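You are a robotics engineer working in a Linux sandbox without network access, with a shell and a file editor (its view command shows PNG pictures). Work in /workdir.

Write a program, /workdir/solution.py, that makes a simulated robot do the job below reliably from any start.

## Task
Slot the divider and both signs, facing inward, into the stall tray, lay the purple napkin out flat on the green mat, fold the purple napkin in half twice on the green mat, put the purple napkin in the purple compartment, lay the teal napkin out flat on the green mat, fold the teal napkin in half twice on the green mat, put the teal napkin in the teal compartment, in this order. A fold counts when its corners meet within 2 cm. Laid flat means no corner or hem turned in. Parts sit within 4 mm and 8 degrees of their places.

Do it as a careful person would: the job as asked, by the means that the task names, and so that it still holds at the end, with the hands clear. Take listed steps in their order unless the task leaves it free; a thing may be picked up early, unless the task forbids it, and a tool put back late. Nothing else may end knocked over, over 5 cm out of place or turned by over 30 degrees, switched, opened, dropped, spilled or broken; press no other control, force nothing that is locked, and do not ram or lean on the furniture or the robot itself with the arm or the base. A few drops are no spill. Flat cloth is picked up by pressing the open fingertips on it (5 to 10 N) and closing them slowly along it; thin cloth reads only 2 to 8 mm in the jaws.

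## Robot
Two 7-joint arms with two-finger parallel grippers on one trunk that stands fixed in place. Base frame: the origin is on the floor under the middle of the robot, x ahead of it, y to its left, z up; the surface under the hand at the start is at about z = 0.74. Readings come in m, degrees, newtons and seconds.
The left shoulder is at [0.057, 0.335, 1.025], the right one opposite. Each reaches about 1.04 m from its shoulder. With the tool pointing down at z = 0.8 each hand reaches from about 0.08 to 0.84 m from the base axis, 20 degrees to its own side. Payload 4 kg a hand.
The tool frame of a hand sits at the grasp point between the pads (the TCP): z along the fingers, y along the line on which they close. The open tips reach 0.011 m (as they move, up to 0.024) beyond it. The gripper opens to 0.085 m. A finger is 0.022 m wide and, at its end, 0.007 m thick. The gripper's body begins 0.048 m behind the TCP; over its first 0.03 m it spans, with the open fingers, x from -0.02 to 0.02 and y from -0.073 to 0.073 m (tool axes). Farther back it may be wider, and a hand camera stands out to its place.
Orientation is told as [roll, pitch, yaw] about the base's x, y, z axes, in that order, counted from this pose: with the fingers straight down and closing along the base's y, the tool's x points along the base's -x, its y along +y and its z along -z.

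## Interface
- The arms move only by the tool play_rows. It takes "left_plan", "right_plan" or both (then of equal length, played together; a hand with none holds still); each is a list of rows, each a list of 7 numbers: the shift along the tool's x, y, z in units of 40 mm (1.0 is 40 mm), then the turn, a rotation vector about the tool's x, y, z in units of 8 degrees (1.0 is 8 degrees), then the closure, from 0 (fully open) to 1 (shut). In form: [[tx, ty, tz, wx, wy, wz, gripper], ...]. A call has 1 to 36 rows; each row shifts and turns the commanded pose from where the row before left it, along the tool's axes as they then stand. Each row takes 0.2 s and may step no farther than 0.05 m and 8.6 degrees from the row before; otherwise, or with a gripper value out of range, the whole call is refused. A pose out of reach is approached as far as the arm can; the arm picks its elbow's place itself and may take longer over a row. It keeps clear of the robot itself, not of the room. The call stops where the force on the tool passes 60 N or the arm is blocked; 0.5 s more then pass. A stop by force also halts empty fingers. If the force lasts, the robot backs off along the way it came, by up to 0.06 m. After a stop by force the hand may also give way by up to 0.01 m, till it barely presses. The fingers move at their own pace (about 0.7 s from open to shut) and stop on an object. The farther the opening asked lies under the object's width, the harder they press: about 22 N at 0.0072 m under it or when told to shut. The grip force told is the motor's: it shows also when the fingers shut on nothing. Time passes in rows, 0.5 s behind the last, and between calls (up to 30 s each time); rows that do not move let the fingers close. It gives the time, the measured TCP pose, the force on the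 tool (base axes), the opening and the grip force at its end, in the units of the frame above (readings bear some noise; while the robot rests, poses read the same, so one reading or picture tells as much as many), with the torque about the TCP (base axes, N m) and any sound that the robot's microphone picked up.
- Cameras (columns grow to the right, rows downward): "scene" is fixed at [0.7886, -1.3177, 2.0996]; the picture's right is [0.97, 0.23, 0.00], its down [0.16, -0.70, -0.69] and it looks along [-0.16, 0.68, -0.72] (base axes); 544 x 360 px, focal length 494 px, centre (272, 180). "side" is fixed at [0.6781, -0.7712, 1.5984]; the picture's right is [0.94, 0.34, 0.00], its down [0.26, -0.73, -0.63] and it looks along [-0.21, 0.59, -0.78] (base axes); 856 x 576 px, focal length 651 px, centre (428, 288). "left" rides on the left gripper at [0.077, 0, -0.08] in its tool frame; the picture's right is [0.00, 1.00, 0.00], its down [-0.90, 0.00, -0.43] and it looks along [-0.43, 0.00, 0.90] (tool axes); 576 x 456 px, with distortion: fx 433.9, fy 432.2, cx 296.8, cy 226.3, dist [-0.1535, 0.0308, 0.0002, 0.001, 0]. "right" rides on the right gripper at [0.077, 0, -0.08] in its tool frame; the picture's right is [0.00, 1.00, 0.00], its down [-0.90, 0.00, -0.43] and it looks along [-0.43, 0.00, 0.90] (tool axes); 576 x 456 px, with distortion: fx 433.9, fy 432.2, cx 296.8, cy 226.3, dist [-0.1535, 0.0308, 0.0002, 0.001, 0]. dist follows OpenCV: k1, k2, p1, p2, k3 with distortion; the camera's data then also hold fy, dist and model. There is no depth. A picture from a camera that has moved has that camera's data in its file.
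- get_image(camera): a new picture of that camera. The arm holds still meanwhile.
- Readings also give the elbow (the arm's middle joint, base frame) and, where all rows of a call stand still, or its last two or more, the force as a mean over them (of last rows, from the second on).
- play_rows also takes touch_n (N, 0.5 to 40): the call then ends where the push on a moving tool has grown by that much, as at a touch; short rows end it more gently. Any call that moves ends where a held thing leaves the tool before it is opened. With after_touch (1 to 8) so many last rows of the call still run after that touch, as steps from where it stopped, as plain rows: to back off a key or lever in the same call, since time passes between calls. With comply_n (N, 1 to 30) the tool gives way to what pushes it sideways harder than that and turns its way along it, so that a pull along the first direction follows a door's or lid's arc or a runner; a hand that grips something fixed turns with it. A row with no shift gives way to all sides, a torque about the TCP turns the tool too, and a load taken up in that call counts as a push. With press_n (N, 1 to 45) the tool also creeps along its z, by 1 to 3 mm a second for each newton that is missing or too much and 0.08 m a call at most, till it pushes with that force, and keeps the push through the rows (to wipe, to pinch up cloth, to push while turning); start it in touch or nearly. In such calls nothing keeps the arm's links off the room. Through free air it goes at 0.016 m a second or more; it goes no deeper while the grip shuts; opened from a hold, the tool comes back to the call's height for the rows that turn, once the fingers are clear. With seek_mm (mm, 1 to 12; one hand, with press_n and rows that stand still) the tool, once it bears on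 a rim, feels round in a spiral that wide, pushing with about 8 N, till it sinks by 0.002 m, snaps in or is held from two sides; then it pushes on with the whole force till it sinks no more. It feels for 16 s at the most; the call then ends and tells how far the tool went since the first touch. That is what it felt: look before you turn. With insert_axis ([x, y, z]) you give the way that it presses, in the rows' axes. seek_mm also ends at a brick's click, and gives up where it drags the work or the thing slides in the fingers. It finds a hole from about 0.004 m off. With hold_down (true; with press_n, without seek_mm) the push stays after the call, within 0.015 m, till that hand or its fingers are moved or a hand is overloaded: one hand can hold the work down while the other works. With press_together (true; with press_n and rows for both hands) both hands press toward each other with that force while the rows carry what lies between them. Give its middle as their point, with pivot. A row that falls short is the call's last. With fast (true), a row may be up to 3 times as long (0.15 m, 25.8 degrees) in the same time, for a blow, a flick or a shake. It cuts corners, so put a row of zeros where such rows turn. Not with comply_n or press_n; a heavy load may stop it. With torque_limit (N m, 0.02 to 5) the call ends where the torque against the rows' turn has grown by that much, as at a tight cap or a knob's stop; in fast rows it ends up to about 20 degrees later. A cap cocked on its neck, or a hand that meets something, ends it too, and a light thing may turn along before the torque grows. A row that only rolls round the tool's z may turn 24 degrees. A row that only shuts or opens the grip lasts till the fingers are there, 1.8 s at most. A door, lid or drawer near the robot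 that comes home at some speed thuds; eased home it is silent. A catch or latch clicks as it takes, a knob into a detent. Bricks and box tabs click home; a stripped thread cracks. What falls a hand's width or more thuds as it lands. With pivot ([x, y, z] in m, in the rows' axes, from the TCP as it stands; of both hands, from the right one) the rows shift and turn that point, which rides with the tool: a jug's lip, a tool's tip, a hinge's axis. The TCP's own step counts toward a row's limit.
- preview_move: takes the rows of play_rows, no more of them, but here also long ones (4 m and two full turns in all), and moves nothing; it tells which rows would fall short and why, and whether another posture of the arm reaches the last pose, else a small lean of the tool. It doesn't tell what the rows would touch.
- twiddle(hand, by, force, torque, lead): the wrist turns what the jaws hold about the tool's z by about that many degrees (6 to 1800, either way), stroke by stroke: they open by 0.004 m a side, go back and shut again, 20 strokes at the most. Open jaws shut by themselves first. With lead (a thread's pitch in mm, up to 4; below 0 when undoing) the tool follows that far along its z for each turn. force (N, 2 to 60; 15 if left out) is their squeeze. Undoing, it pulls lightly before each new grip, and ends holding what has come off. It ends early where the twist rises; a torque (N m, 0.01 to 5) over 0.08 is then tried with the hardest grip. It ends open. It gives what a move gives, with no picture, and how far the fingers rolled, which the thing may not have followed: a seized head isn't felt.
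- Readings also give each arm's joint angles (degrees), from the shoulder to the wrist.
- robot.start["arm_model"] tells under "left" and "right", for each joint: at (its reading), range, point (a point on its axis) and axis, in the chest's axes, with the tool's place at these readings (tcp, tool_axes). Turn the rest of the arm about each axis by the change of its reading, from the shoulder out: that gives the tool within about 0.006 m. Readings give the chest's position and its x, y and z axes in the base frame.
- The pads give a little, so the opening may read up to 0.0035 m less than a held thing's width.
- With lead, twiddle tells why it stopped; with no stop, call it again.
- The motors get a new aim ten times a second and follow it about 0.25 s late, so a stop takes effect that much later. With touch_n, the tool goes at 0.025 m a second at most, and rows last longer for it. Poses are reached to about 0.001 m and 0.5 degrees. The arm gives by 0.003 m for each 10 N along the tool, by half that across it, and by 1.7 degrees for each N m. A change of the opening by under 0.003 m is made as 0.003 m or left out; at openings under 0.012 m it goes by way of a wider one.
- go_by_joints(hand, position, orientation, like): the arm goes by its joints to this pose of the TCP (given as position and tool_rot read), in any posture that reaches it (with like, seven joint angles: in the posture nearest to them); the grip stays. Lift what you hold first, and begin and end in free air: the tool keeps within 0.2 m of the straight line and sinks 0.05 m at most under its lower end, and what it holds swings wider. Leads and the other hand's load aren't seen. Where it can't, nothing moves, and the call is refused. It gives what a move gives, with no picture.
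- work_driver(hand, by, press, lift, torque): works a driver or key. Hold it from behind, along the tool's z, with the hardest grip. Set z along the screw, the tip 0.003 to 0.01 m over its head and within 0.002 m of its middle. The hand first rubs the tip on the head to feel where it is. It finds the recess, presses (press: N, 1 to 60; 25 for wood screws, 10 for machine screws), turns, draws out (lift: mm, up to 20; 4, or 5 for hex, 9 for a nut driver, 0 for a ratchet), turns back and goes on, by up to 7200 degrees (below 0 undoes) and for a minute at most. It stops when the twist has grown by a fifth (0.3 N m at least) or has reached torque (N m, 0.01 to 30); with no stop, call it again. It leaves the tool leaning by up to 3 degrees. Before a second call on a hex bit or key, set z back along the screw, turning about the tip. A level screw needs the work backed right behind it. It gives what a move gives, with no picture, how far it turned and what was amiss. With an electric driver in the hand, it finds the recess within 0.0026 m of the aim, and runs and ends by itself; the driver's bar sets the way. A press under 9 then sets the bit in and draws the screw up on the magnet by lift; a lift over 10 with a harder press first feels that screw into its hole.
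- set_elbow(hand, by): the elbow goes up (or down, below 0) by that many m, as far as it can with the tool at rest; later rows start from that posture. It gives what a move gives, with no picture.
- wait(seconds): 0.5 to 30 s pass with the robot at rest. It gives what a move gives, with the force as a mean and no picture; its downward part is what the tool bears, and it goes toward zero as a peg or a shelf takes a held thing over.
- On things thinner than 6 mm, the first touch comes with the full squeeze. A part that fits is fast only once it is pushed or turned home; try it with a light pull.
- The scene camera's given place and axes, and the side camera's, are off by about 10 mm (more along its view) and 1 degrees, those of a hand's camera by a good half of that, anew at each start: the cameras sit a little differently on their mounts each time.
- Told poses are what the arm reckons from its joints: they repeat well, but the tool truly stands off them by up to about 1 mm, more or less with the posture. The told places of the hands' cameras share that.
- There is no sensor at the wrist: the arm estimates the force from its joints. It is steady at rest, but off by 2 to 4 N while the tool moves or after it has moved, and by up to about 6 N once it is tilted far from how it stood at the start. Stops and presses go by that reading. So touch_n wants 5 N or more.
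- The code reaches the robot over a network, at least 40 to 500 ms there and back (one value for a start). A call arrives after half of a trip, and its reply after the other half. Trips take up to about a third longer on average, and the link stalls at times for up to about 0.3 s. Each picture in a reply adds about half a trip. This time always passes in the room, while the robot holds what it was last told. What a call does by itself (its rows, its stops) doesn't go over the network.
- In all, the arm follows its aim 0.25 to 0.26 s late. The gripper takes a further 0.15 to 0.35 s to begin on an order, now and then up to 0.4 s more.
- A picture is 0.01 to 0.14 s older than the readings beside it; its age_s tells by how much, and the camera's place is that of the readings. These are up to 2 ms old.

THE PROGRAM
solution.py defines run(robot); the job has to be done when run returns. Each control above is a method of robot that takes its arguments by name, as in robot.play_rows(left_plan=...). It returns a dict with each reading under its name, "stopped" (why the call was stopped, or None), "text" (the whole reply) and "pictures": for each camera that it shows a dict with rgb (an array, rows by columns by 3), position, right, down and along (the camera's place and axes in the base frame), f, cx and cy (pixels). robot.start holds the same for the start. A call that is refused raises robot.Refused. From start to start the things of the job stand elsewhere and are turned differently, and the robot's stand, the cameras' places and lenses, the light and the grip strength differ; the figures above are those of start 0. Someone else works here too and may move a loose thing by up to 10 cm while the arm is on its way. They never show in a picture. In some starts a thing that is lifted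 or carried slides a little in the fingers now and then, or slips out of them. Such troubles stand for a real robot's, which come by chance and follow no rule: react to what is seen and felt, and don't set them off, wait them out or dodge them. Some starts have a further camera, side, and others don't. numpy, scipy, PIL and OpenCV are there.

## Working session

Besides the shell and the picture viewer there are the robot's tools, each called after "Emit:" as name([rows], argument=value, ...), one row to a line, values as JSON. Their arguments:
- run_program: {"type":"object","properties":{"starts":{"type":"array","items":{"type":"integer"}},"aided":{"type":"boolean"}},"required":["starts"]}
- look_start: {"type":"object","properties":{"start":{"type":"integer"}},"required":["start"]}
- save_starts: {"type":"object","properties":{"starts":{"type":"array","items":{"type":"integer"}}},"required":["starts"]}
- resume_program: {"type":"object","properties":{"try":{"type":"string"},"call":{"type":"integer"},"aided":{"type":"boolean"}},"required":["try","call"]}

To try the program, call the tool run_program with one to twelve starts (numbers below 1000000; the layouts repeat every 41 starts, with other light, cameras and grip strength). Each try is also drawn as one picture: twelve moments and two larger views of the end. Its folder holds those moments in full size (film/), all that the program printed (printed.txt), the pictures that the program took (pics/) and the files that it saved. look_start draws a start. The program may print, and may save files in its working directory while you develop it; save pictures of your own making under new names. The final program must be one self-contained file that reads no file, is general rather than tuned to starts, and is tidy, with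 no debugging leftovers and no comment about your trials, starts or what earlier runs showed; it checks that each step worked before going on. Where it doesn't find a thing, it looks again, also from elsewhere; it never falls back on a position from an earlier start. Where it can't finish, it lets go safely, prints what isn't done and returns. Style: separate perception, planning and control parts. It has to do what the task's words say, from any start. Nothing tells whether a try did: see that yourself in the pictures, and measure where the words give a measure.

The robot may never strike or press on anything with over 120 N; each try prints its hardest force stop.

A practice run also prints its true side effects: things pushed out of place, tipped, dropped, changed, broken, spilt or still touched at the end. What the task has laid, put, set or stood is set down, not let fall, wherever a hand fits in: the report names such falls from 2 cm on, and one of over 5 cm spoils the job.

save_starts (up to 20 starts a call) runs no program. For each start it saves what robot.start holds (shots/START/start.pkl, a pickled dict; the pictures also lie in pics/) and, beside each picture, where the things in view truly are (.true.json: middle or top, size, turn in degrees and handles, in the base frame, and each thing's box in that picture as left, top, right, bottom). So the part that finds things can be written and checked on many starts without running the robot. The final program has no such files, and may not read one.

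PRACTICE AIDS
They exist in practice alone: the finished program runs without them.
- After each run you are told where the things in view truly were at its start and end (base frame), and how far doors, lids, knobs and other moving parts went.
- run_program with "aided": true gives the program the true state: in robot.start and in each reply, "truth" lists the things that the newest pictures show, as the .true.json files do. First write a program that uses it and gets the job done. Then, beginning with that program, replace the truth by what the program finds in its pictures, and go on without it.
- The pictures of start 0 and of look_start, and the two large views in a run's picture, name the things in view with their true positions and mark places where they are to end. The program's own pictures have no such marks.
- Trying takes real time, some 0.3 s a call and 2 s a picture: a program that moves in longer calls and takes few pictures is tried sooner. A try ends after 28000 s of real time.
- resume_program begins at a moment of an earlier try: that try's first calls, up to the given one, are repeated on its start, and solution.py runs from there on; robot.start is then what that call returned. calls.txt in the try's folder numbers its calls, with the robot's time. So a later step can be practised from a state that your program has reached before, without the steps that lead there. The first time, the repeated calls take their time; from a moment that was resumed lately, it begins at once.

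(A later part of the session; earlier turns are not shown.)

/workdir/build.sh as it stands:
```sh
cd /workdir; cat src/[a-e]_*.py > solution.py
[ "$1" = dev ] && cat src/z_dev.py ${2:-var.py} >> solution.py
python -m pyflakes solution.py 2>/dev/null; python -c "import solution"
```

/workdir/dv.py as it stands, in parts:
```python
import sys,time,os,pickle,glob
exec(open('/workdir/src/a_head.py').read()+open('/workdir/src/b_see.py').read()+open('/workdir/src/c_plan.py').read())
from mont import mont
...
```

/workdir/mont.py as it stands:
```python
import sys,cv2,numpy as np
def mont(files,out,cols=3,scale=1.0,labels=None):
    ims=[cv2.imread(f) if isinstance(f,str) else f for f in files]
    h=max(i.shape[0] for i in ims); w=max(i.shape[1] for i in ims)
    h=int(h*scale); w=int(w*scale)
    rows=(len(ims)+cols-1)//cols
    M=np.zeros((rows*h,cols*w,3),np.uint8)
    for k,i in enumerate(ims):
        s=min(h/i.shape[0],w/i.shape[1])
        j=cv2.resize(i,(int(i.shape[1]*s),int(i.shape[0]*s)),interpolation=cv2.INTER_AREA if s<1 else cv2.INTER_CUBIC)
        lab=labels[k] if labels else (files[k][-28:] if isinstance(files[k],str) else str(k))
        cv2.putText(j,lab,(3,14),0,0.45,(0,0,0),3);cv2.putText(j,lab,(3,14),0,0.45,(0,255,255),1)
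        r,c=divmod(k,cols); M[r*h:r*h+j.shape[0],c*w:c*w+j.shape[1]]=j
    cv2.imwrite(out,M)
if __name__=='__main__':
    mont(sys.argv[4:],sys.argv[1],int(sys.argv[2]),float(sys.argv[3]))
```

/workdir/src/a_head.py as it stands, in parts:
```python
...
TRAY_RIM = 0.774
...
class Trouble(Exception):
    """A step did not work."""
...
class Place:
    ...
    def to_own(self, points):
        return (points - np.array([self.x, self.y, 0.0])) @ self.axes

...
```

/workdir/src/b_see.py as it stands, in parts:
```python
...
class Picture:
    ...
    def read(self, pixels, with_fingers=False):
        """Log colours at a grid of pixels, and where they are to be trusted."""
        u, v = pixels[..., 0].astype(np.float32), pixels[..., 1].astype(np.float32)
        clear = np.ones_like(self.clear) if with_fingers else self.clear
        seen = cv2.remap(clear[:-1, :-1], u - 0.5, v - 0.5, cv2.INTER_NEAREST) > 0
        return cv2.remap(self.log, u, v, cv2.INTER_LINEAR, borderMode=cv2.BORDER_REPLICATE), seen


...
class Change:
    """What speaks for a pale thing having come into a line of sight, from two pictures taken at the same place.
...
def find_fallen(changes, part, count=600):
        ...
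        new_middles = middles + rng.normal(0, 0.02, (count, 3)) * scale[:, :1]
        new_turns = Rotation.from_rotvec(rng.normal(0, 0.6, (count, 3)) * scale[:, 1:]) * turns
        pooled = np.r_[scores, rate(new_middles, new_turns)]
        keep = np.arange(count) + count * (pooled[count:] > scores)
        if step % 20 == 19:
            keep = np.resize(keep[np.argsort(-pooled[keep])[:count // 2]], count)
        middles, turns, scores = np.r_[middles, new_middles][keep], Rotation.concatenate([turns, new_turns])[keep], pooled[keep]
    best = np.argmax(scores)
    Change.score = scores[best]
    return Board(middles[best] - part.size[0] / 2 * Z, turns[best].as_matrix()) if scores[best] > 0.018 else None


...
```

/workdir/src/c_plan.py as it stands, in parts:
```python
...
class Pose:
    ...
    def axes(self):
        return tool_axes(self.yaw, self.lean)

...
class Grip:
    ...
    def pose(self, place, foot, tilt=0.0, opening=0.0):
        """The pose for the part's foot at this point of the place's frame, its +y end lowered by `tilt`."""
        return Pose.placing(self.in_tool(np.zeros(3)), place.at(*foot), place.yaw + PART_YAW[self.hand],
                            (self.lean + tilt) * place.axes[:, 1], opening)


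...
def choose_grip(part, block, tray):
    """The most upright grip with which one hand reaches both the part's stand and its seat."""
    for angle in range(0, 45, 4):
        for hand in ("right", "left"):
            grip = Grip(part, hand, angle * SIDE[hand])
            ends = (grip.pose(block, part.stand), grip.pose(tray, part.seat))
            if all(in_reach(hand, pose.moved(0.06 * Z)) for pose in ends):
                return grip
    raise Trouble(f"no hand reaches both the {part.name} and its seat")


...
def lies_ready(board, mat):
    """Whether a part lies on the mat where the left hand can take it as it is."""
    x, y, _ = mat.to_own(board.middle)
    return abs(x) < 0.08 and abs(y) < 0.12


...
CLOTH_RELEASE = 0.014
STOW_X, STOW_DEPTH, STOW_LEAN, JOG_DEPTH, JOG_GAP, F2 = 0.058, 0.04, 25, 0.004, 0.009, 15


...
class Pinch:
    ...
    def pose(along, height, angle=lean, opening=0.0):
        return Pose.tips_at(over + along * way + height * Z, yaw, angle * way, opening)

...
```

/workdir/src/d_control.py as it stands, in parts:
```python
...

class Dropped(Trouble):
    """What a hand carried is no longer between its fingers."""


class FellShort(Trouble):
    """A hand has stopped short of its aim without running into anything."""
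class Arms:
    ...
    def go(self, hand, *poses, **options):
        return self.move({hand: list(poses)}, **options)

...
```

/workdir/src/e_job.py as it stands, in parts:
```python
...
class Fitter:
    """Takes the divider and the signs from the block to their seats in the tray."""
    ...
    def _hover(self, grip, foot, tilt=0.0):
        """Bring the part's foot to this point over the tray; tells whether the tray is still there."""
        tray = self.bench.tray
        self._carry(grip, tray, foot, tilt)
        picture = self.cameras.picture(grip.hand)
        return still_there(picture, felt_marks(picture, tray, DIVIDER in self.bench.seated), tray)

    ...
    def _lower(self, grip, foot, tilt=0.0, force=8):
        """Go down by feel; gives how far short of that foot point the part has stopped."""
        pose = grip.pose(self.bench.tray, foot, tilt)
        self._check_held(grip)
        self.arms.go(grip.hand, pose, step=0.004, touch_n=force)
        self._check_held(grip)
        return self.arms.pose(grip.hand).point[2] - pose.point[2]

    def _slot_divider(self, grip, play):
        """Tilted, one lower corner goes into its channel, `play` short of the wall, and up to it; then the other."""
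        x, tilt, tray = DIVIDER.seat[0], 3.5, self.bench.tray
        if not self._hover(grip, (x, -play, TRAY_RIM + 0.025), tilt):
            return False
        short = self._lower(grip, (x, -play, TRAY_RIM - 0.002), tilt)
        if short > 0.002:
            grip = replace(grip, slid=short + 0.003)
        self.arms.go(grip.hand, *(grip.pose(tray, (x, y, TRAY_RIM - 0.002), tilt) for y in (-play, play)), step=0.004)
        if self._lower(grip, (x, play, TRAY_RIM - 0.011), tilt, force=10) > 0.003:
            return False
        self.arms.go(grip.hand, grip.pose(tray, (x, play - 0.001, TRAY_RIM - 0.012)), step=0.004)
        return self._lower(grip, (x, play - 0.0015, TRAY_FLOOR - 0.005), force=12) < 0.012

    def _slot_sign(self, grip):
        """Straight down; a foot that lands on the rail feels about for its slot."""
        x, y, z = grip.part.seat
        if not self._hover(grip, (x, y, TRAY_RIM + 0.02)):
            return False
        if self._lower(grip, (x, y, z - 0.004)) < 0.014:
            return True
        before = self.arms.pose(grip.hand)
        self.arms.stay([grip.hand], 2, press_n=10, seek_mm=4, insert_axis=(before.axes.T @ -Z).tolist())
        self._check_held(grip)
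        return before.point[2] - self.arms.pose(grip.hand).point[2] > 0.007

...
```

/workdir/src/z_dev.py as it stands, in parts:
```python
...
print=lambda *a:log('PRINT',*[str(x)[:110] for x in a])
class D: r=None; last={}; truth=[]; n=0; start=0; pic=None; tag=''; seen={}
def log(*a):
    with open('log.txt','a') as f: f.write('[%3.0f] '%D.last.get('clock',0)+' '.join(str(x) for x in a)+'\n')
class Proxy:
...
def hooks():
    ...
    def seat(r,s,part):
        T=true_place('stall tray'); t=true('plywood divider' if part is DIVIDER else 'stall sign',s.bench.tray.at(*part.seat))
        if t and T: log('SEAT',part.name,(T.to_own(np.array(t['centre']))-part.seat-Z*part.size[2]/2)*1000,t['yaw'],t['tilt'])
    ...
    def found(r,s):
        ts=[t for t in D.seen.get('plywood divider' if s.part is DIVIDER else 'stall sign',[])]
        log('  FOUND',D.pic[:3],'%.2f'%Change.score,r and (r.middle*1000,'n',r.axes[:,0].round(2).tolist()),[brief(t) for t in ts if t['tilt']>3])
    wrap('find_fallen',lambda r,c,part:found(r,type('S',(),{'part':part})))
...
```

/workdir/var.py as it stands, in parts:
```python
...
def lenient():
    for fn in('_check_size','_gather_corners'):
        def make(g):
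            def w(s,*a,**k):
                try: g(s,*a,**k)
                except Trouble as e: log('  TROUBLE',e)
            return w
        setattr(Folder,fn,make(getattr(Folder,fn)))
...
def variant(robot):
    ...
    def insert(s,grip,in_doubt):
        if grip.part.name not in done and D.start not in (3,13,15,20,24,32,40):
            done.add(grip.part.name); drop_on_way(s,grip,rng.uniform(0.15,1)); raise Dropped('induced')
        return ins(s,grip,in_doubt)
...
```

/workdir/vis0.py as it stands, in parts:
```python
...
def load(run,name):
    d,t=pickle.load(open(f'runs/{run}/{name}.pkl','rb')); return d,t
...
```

```bash
cd /workdir && sed -n '/SEAT divider/,/FOUND 121/p' runs/040_start24/log.txt | cut -c1-160; sed -n 88,112p runs/040_start24/calls.txt | cut -c1-220; ls runs/040_start24/*.png | sed -n 22,42p
```

```text
[117] SEAT divider [-0. -1.  0.] -90.0 0
[138]    fit_tray 079_ri [-0.1 -0.6 -0.2] 
[141]    fit_block 081_ri [ 0.5 -0.1  0.3] 
[155]    over right 0 [ -1.  -1. -12.] tilt 0
[157]    lower to 756 short 16.2 [-1.7, -0.7, 1.6]
[180]    stop 98 stopped in row 5 (right hand): the held thing left the tool; the comma
[183]    fit_tray 102_ri [-0.1 -1.6 -0.3] 
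[187] PRINT Trying again: the first sign has slipped out of the fingers.
[198]    fit_tray 111_ri [ 0.2 -1.3 -0.3] 
[198]    sign_offset 111_ri None
[200]    fit_tray 113_ri [-0.2 -1.5 -0.3] 
[200]    sign_offset 113_ri None
[218]   FOUND 121 1.11 (array([ 573.7, -398.7,  794.7]), 'n', [0.04, -0.3, -0.95]) [(array([ 394., -433.,  759.]), 'yaw', -178.0, 'tilt', 126, [0.74, 0.777])]
88 149.7 s play_rows
89 151.0 s play_rows
90 153.8 s play_rows
91 154.7 s play_rows
92 154.9 s get_image
93 157.3 s play_rows
94 174.6 s play_rows
95 176.1 s play_rows
96 178.2 s play_rows
97 178.4 s get_image
98 180.3 s play_rows
99 181.2 s play_rows
100 181.3 s get_image
101 183.0 s play_rows
102 183.2 s get_image
103 186.1 s play_rows
104 186.9 s play_rows
105 187.9 s play_rows
106 188.8 s play_rows
107 189.9 s play_rows
108 191.7 s go_by_joints
109 194.6 s go_by_joints
110 198.0 s play_rows
111 198.2 s get_image
112 199.7 s play_rows
runs/040_start24/044_ri_locate_tray.png
runs/040_start24/046_ri_locate_block.png
runs/040_start24/048_ri_take.png
runs/040_start24/059_ri_hover.png
runs/040_start24/069_ri_locate_tray.png
runs/040_start24/071_ri_survey.png
runs/040_start24/073_ri_survey.png
runs/040_start24/075_ri_survey.png
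runs/040_start24/077_ri_survey.png
runs/040_start24/079_ri_locate_tray.png
runs/040_start24/081_ri_locate_block.png
runs/040_start24/083_ri_take.png
runs/040_start24/092_ri_hover.png
runs/040_start24/097_ri_locate_tray.png
runs/040_start24/100_ri_locate_tray.png
runs/040_start24/102_ri_locate_tray.png
runs/040_start24/111_ri_locate_tray.png
runs/040_start24/113_ri_locate_tray.png
runs/040_start24/115_ri_survey.png
runs/040_start24/117_ri_survey.png
runs/040_start24/119_ri_survey.png
```

```bash
cd /workdir/runs/040_start24 && python ../../mont.py ../../v/m.png 3 0.6 079*.png 092*.png 097*.png 100*.png 102*.png 111*.png && python - <<'EOF'
import pickle,glob
for f in sorted(glob.glob('0[789]*.pkl')+glob.glob('1[01]*.pkl'))[4:14]:
    d=pickle.load(open(f,'rb')); print(f,[(t['name'][6:],t.get('centre'),t.get('tilt')) for t in d[1] if t['name'] in('stall tray','stall sign')], d[2]['right_grip_width'])
EOF
```

```text
079_ri_locate_tray.pkl [('sign', [0.624, -0.057, 0.776], 0), ('sign', [0.616, -0.153, 0.776], 0), ('tray', [0.435, -0.367, 0.757], 0)] 0.0851
081_ri_locate_block.pkl [('sign', [0.624, -0.057, 0.776], 0), ('sign', [0.616, -0.153, 0.776], 0), ('tray', [0.435, -0.367, 0.757], 0)] 0.0851
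083_ri_take.pkl [('sign', [0.624, -0.057, 0.776], 0), ('sign', [0.616, -0.153, 0.776], 0), ('tray', [0.435, -0.367, 0.757], 0)] 0.0239
092_ri_hover.pkl [('sign', [0.624, -0.057, 0.776], 0), ('sign', [0.628, -0.416, 0.812], 0), ('tray', [0.435, -0.367, 0.757], 0)] 0.0025
097_ri_locate_tray.pkl [('sign', [0.624, -0.057, 0.776], 0), ('sign', [0.535, -0.343, 0.945], 41), ('tray', [0.377, -0.311, 0.836], 23)] 0.0065
100_ri_locate_tray.pkl [('sign', [0.624, -0.057, 0.776], 0), ('sign', [0.394, -0.433, 0.759], 126), ('tray', [0.374, -0.312, 0.757], 0)] 0.0
102_ri_locate_tray.pkl [('sign', [0.624, -0.057, 0.776], 0), ('sign', [0.394, -0.433, 0.759], 126), ('tray', [0.374, -0.312, 0.757], 0)] 0.0749
111_ri_locate_tray.pkl [('sign', [0.624, -0.057, 0.776], 0), ('sign', [0.394, -0.433, 0.759], 126), ('tray', [0.374, -0.312, 0.757], 0)] 0.0851
113_ri_locate_tray.pkl [('sign', [0.624, -0.057, 0.776], 0), ('sign', [0.394, -0.433, 0.759], 126), ('tray', [0.374, -0.312, 0.757], 0)] 0.0851
115_ri_survey.pkl [('sign', [0.624, -0.057, 0.776], 0), ('sign', [0.394, -0.433, 0.759], 126), ('tray', [0.374, -0.312, 0.757], 0)] 0.0851
```

View /workdir/v/m.png

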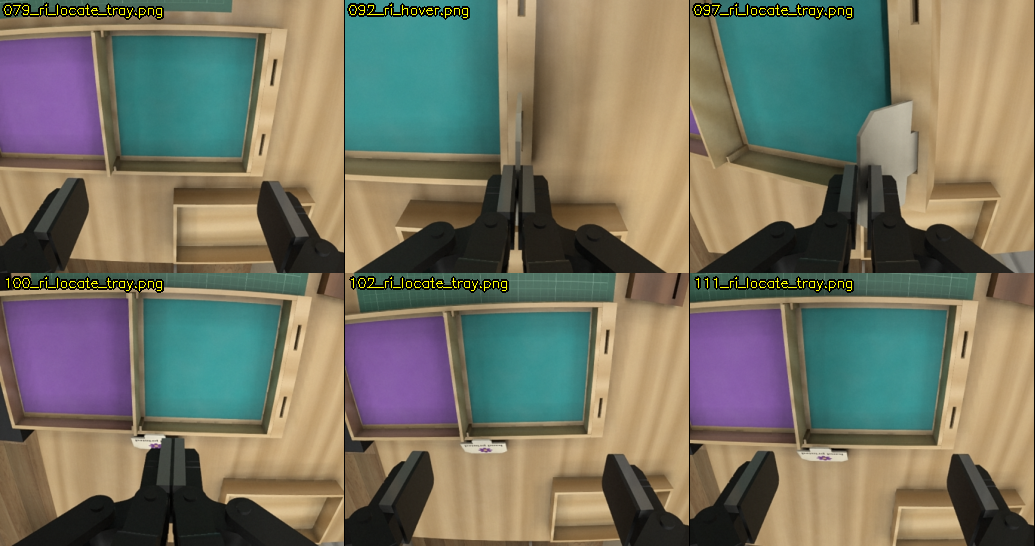

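```bash
cd /workdir && python - <<'EOF'
import glob,re,collections
S=collections.defaultdict(list); ov=[]
for f in sorted(glob.glob('runs/0[234]*/log.txt')):
    L=open(f).read().splitlines()
    for i,l in enumerate(L):
        m=re.search(r'lower to (\d+) short ([-\d.]+)',l)
        if m: S[m[1]].append((float(m[2]),f[5:16]))
        m=re.search(r'over (\w+) ([-\d.]+) \[(.*)\] tilt (\d+)',l)
        if m:
            v=[float(x) for x in m[3].split()]
            if abs(v[2])>3.5 or abs(v[1])>3 or int(m[4])>6: ov.append((f[5:16],v,m[4],[re.search(r'to (\d+) short ([-\d.]+)',x).groups() for x in L[i+1:i+5] if 'lower to' in x]))
for k,v in S.items():
    import numpy as np
    a=np.array([x for x,_ in v]); print(k,len(a),np.percentile(a,[0,10,50,90]).round(1),[x for x in v if x[0]>np.median(a)+3][:30])
for o in ov: print(o)
EOF
```

```text
772 116 [-1.  -0.4  1.6  5.6] [(8.5, '039_start28'), (4.9, '039_start29'), (6.2, '039_start29'), (6.4, '039_start29'), (5.7, '039_start29'), (5.6, '039_start29'), (7.5, '039_start29'), (5.6, '039_start29'), (7.5, '039_start29'), (5.8, '039_start31'), (6.6, '039_start34'), (6.4, '039_start34'), (6.2, '039_start34'), (4.8, '039_start40'), (6.5, '039_start40'), (5.8, '039_start40')]
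763 116 [-0.4  0.2  1.6  3. ] [(7.9, '038_start28'), (7.7, '038_start28'), (4.9, '039_start28')]
740 103 [ 1.3  4.6 13.6 21.4] [(19.8, '038_start28'), (21.7, '038_start35'), (21.2, '038_start35'), (18.2, '039_start29'), (21.7, '039_start29'), (18.2, '039_start29'), (23.1, '039_start29'), (17.1, '039_start29'), (19.0, '039_start29'), (18.2, '039_start30'), (19.9, '039_start30'), (17.6, '039_start30'), (21.6, '039_start30'), (18.1, '039_start30'), (17.4, '039_start30'), (17.7, '039_start30'), (17.7, '039_start30'), (21.5, '039_start30'), (17.7, '039_start30'), (20.6, '039_start30'), (17.8, '039_start35'), (18.9, '039_start38'), (18.3, '039_start38'), (21.6, '039_start38'), (22.1, '039_start40'), (17.1, '039_start40'), (21.9, '039_start40'), (22.0, '039_start40'), (17.8, '039_start40'), (17.3, '039_start40')]
756 85 [ 0.9  3.5  4.5 17.7] [(14.5, '024_start15'), (15.9, '024_start7/'), (22.3, '036_start21'), (19.1, '038_start29'), (12.8, '038_start34'), (17.9, '038_start35'), (21.9, '038_start39'), (17.3, '039_start28'), (19.0, '039_start28'), (17.9, '039_start29'), (18.4, '039_start34'), (18.6, '039_start36'), (17.2, '039_start37'), (8.7, '040_start15'), (11.6, '040_start20'), (16.2, '040_start24'), (19.4, '040_start35')]
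('023_start0/', [7.0, -28.0, -2.0], '1', [('772', '-0.6'), ('763', '0.3'), ('740', '5.3')])
('023_start16', [-14.0, 14.0, -0.0], '0', [('772', '-0.4'), ('763', '1.2'), ('740', '5.2')])
('023_start18', [-31.0, 8.0, -0.0], '0', [('772', '-0.8'), ('763', '-0.0'), ('740', '5.7')])
('024_start1/', [1.0, 1.0, -6.0], '3', [('772', '1.5'), ('763', '1.5'), ('740', '11.4')])
('024_start15', [-1.0, 4.0, -0.0], '4', [('772', '0.6'), ('763', '0.1'), ('740', '4.7')])
('036_start19', [-0.0, 1.0, -0.0], '177', [('772', '-0.5'), ('763', '0.7'), ('740', '4.7')])
('036_start21', [-1.0, -3.0, -5.0], '1', [('756', '22.3')])
('036_start25', [-2.0, 1.0, -0.0], '176', [('772', '0.4'), ('763', '0.7'), ('740', '4.2')])
('038_start28', [-1.0, -7.0, -0.0], '175', [('772', '-0.1'), ('763', '2.8'), ('740', '19.8')])
('038_start28', [-2.0, -7.0, -5.0], '168', [('772', '-0.0'), ('763', '4.2')])
('038_start28', [-1.0, -7.0, -10.0], '170', [('772', '0.4'), ('763', '7.9')])
('038_start28', [-2.0, -7.0, -11.0], '170', [('772', '-0.0'), ('763', '7.7')])
('038_start30', [1.0, 3.0, -0.0], '176', [('772', '-0.1'), ('763', '0.9'), ('740', '5.5')])
('038_start31', [-1.0, 1.0, -0.0], '177', [('772', '-0.3'), ('763', '0.7'), ('740', '4.4')])
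('038_start31', [-1.0, -5.0, -0.0], '0', [('756', '3.5')])
('038_start32', [0.0, -1.0, 4.0], '1', [('756', '0.9')])
('038_start33', [-0.0, -0.0, 1.0], '176', [('772', '-0.9'), ('763', '1.1'), ('740', '4.5')])
('038_start34', [-0.0, -3.0, 13.0], '5', [('772', '-0.4'), ('763', '-0.4'), ('740', '5.0')])
('038_start35', [-2.0, -2.0, -4.0], '177', [('772', '0.9'), ('763', '1.4'), ('740', '21.7')])
('038_start35', [-2.0, -3.0, -2.0], '167', [('772', '-0.7'), ('763', '2.0'), ('740', '21.2')])
('038_start35', [-1.1, -2.8, -7.0], '168', [('772', '-0.1'), ('763', '4.2')])
('038_start35', [-1.1, -1.8, -8.0], '170', [('772', '0.2'), ('763', '4.2')])
('038_start36', [-1.0, 1.0, 1.0], '177', [('772', '-0.6'), ('763', '0.9'), ('740', '4.6')])
('038_start38', [1.0, 2.0, -0.0], '177', [('772', '0.7'), ('763', '0.2'), ('740', '4.5')])
('038_start39', [-1.0, -0.0, 1.0], '176', [('772', '0.3'), ('763', '0.6'), ('740', '3.7')])
('038_start39', [-2.0, -2.0, -5.0], '1', [('756', '21.9')])
('038_start40', [-1.0, 1.0, -0.0], '176', [('772', '0.1'), ('763', '0.6'), ('740', '4.7')])
('039_start28', [-1.0, 9.0, -0.0], '176', [('772', '8.5'), ('763', '4.9')])
('039_start28', [-1.0, 4.0, -0.0], '176', [('772', '0.5'), ('763', '-0.1'), ('740', '4.8')])
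('039_start28', [-3.0, -9.0, -1.0], '0', [('756', '17.3')])
('039_start28', [-1.0, -7.0, -1.0], '0', [('756', '19.0')])
('039_start29', [-1.0, 13.0, -1.0], '3', [('772', '2.4'), ('763', '2.2'), ('740', '18.2')])
('039_start29', [-1.0, 6.0, -1.0], '4', [('772', '4.9'), ('763', '1.8'), ('740', '13.6')])
('039_start29', [-2.0, 9.0, 1.0], '4', [('772', '2.1'), ('763', '2.2'), ('740', '15.8')])
('039_start29', [-1.0, 8.0, -1.0], '3', [('772', '2.0'), ('763', '1.1'), ('740', '21.7')])
('039_start29', [-2.0, 13.0, -2.0], '3', [('772', '6.2'), ('763', '2.7'), ('740', '14.9')])
('039_start29', [-1.0, 6.0, 2.0], '3', [('772', '1.1'), ('763', '0.2'), ('740', '18.2')])
('039_start29', [-1.1, 9.8, -1.0], '3', [('772', '6.4'), ('763', '2.5'), ('740', '13.6')])
('039_start29', [-1.1, 8.8, -0.0], '3', [('772', '5.7'), ('763', '2.1'), ('740', '13.2')])
('039_start29', [-3.2, 11.8, -1.0], '3', [('772', '5.6'), ('763', '2.6'), ('740', '15.7')])
('039_start29', [-1.1, 4.8, -0.0], '4', [('772', '3.9'), ('763', '2.5'), ('740', '14.2')])
('039_start29', [-1.1, 9.8, -2.0], '3', [('772', '7.5'), ('763', '2.0'), ('740', '12.7')])
('039_start29', [-2.1, 6.8, -1.0], '3', [('772', '5.6'), ('763', '2.3'), ('740', '13.3')])
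('039_start29', [-1.0, 11.0, -1.0], '177', [('772', '7.5'), ('763', '2.8'), ('740', '13.7')])
('039_start29', [-2.0, 5.0, -0.0], '177', [('772', '3.6'), ('763', '1.9'), ('740', '15.3')])
('039_start29', [-2.0, 8.0, -1.0], '176', [('772', '1.9'), ('763', '1.9'), ('740', '23.1')])
('039_start29', [-1.0, 8.0, -0.0], '176', [('772', '2.8'), ('763', '1.8'), ('740', '17.1')])
('039_start29', [-0.0, 11.0, -4.0], '179', [('772', '3.8'), ('763', '2.6'), ('740', '19.0')])
('039_start29', [-1.0, 6.0, -1.0], '177', [('772', '2.7'), ('763', '2.6'), ('740', '16.6')])
('039_start29', [-2.0, 9.0, -3.0], '179', [('772', '1.9'), ('763', '3.6')])
('039_start29', [-1.0, 7.0, -0.0], '176', [('772', '2.3'), ('763', '2.7'), ('740', '15.9')])
('039_start30', [1.0, 10.0, -1.0], '177', [('772', '2.5'), ('763', '2.1'), ('740', '18.2')])
('039_start30', [-0.0, 7.0, 3.0], '177', [('772', '1.6'), ('763', '0.6'), ('740', '19.9')])
('039_start30', [-0.0, 8.0, -0.0], '177', [('772', '2.2'), ('763', '1.4'), ('740', '17.6')])
('039_start30', [-0.0, 7.0, -1.0], '177', [('772', '1.9'), ('763', '0.6'), ('740', '21.6')])
('039_start30', [-0.0, 9.0, -1.0], '176', [('772', '2.4'), ('763', '2.3'), ('740', '18.1')])
('039_start30', [-0.0, 7.0, -1.0], '176', [('772', '2.3'), ('763', '1.6'), ('740', '17.4')])
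('039_start30', [-0.0, 8.0, -0.0], '176', [('772', '2.1'), ('763', '1.7'), ('740', '17.7')])
('039_start30', [-0.0, 7.0, -1.0], '177', [('772', '2.1'), ('763', '2.8'), ('740', '17.7')])
('039_start30', [-0.0, 10.0, -0.0], '176', [('772', '2.6'), ('763', '3.0')])
('039_start30', [-0.0, 7.0, -0.0], '176', [('772', '1.6'), ('763', '0.3'), ('740', '21.5')])
('039_start30', [-0.0, 9.0, -1.0], '177', [('772', '2.2'), ('763', '2.6'), ('740', '17.7')])
('039_start30', [-0.0, 7.0, 1.0], '176', [('772', '1.9'), ('763', '0.2'), ('740', '20.6')])
('039_start30', [-0.0, 12.0, -0.0], '177', [('772', '1.3'), ('763', '2.4'), ('740', '5.1')])
('039_start31', [-0.0, 9.0, 1.0], '176', [('772', '5.8'), ('763', '3.7')])
('039_start31', [-0.0, 4.0, -1.0], '177', [('772', '0.3'), ('763', '1.2'), ('740', '4.7')])
('039_start31', [1.0, -4.0, 1.0], '1', [('756', '3.4')])
('039_start34', [-0.0, 5.0, -0.0], '176', [('772', '6.6'), ('763', '4.3')])
('039_start34', [-0.0, 6.0, -1.0], '176', [('772', '6.4'), ('763', '2.6'), ('740', '13.7')])
('039_start34', [-0.0, 5.0, 2.0], '176', [('772', '3.5'), ('763', '2.5'), ('740', '14.0')])
('039_start34', [1.0, 5.0, -1.0], '177', [('772', '6.2'), ('763', '2.7'), ('740', '13.6')])
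('039_start34', [0.0, 5.0, -0.0], '0', [('756', '18.4')])
('039_start35', [-1.0, 6.0, -2.0], '179', [('772', '3.9'), ('763', '2.4'), ('740', '17.8')])
('039_start35', [-1.0, 1.0, -1.0], '176', [('772', '-0.5'), ('763', '1.3'), ('740', '5.2')])
('039_start36', [-1.0, 2.0, -0.0], '177', [('772', '0.1'), ('763', '1.0'), ('740', '4.9')])
('039_start37', [1.0, 1.0, -0.0], '177', [('772', '-0.0'), ('763', '0.9'), ('740', '4.8')])
('039_start38', [1.0, 10.0, -0.0], '177', [('772', '2.1'), ('763', '2.1'), ('740', '18.9')])
('039_start38', [2.0, 10.0, -1.0], '177', [('772', '2.4'), ('763', '2.4'), ('740', '18.3')])
('039_start38', [2.0, 8.0, -0.0], '176', [('772', '1.8'), ('763', '0.7'), ('740', '21.6')])
('039_start38', [1.0, 3.0, -0.0], '177', [('772', '0.3'), ('763', '2.2'), ('740', '8.4')])
('039_start38', [1.0, -4.0, 1.0], '0', [('756', '3.9')])
('039_start40', [-1.0, 8.0, -0.0], '176', [('772', '3.1'), ('763', '3.1')])
('039_start40', [1.0, 5.0, -0.0], '176', [('772', '1.6'), ('763', '0.9'), ('740', '22.1')])
('039_start40', [-0.0, 7.0, -0.0], '177', [('772', '2.0'), ('763', '3.0')])
('039_start40', [-0.0, 6.0, -0.0], '177', [('772', '2.6'), ('763', '1.5'), ('740', '17.1')])
('039_start40', [-0.0, 8.0, 1.0], '176', [('772', '1.7'), ('763', '2.0'), ('740', '21.9')])
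('039_start40', [-0.0, 6.0, -0.0], '177', [('772', '2.0'), ('763', '1.1'), ('740', '22.0')])
('039_start40', [-0.0, 7.0, -0.0], '177', [('772', '2.8'), ('763', '2.5'), ('740', '16.4')])
('039_start40', [-0.0, 7.0, 2.0], '176', [('772', '2.8'), ('763', '2.4'), ('740', '13.8')])
('039_start40', [-0.0, 9.0, -1.0], '177', [('772', '2.7'), ('763', '3.3')])
('039_start40', [-1.0, 6.0, -3.0], '179', [('772', '2.4'), ('763', '2.3'), ('740', '17.8')])
('039_start40', [-0.0, 6.0, -1.0], '176', [('772', '2.5'), ('763', '1.3'), ('740', '17.3')])
('039_start40', [-0.0, 7.0, -0.0], '177', [('772', '4.8'), ('763', '1.9'), ('740', '14.6')])
('039_start40', [-1.0, 10.0, -0.0], '3', [('772', '6.5'), ('763', '2.9'), ('740', '14.0')])
('039_start40', [-0.0, 8.0, -1.0], '3', [('772', '5.8'), ('763', '2.7'), ('740', '13.0')])
('039_start40', [-0.0, 7.0, -1.0], '3', [('772', '2.0'), ('763', '1.2'), ('740', '21.7')])
('039_start40', [-0.0, 10.0, -0.0], '4', [('772', '2.1'), ('763', '2.7'), ('740', '18.5')])
('039_start40', [-0.0, 5.0, -3.0], '1', [('772', '1.9'), ('763', '0.2'), ('740', '21.4')])
('039_start40', [1.0, 8.0, -0.0], '4', [('772', '3.4'), ('763', '1.8'), ('740', '16.0')])
('039_start40', [1.0, 6.0, 3.0], '3', [('772', '2.2'), ('763', '2.3'), ('740', '12.2')])
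('040_start15', [-1.0, -2.0, -5.0], '0', [('756', '8.7')])
('040_start18', [-0.0, 1.0, 4.0], '177', [('772', '0.3'), ('763', '0.2'), ('740', '1.3')])
('040_start18', [-1.0, -1.0, -5.0], '0', [('756', '5.6')])
('040_start20', [1.0, 1.0, -5.0], '3', [('772', '1.0'), ('763', '0.6'), ('740', '9.1')])
('040_start20', [0.0, 0.0, -8.0], '1', [('756', '11.6')])
('040_start24', [-1.0, -1.0, -12.0], '0', [('756', '16.2')])
('040_start30', [-0.0, 2.0, 1.0], '177', [('772', '-0.4'), ('763', '1.6'), ('740', '4.6')])
('040_start32', [-0.0, -0.0, -5.0], '4', [('772', '0.7'), ('763', '0.2'), ('740', '9.5')])
('040_start34', [-0.0, 2.0, -0.0], '177', [('772', '-0.2'), ('763', '1.6'), ('740', '5.0')])
('040_start38', [1.0, 2.0, 1.0], '177', [('772', '-0.8'), ('763', '0.2'), ('740', '4.3')])
```

```bash
cd /workdir && python - <<'EOF'
import re
def sub(f,a,b,n=1):
    s=open(f).read(); assert s.count(a)>=1,(f,a); 
    if n: assert s.count(a)==n,(f,a,s.count(a))
    open(f,'w').write(s.replace(a,b))
J='src/e_job.py'; P='src/c_plan.py'; S='src/b_see.py'; C='src/d_control.py'
sub(J,'''        """Straight down; a foot that lands on the rail feels about for its slot."""
        x, y, z = grip.part.seat
        if not self._hover(grip, (x, y, TRAY_RIM + 0.02)):
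            return False
        if self._lower(grip, (x, y, z - 0.004)) < 0.014:
            return True
''','''        """A touch on the rail tells how deep the sign hangs in the fingers. A foot that misses its slot feels for it."""
        (x, y, z), beside = grip.part.seat, grip.part.seat[0] - 0.008
        if not self._hover(grip, (beside, y, TRAY_RIM + 0.022)):
            return False
        grip = replace(grip, slid=self._lower(grip, (beside, y, TRAY_RIM - 0.01)) - 0.01)
        self.arms.go(grip.hand, *(grip.pose(self.bench.tray, (at, y, TRAY_RIM + 0.005)) for at in (beside, x, x)), step=0.004)
        if self._lower(grip, (x, y, z - 0.006)) < 0.014:
            return True
''')
sub(J,"if short > 0.002:\n            grip = replace(grip, slid=short + 0.003)","if short > 0.001:\n            grip = replace(grip, slid=short + 0.003)")
sub(J,"TRAY_FLOOR - 0.005), force=12) < 0.012","TRAY_FLOOR - 0.01), force=12) < 0.017")
sub(P,'''    """Whether a part lies on the mat where the left hand can take it as it is."""
    x, y, _ = mat.to_own(board.middle)
    return abs(x) < 0.08 and abs(y) < 0.12''','''    """Whether a part lies flat on the mat, where the left hand can take it as it is."""
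    x, y, _ = mat.to_own(board.middle)
    return abs(x) < 0.08 and abs(y) < 0.12 and abs(board.axes[2, 0]) > 0.7''')
sub(J,'Dropped(','Trouble(',0)
sub(C,'''class Dropped(Trouble):
    """What a hand carried is no longer between its fingers."""


''','')
sub(S,"    Change.score = scores[best]\n","")
sub(P,"STOW_X, STOW_DEPTH, STOW_LEAN, JOG_DEPTH, JOG_GAP, F2 = 0.058, 0.04, 25, 0.004, 0.009, 15\n","STOW_INSET = 0.058\nSTOW_DEPTH = 0.04\nSTOW_LEAN = 25.0\n")
sub(P,"STOW_X","STOW_INSET",0); sub(P,"JOG_DEPTH","0.004"); sub(P,"JOG_GAP","0.009"); sub(P,"F2,","15,")
sub('src/z_dev.py',"'%.2f'%Change.score,","")
sub('src/z_dev.py',"def log(*a):","Dropped=Trouble\ndef log(*a):")
EOF
cat > v41.py <<'EOF'
HELP=False
ATTEMPTS=10
def variant(robot):
    f=Fitter.fit
    def fit(s,p):
        D.tag=p.name; f(s,p)
    Fitter.fit=fit
    lenient()
EOF
cat vc.py v41.py > var.py; ./build.sh dev
```

```text
(no output)
```

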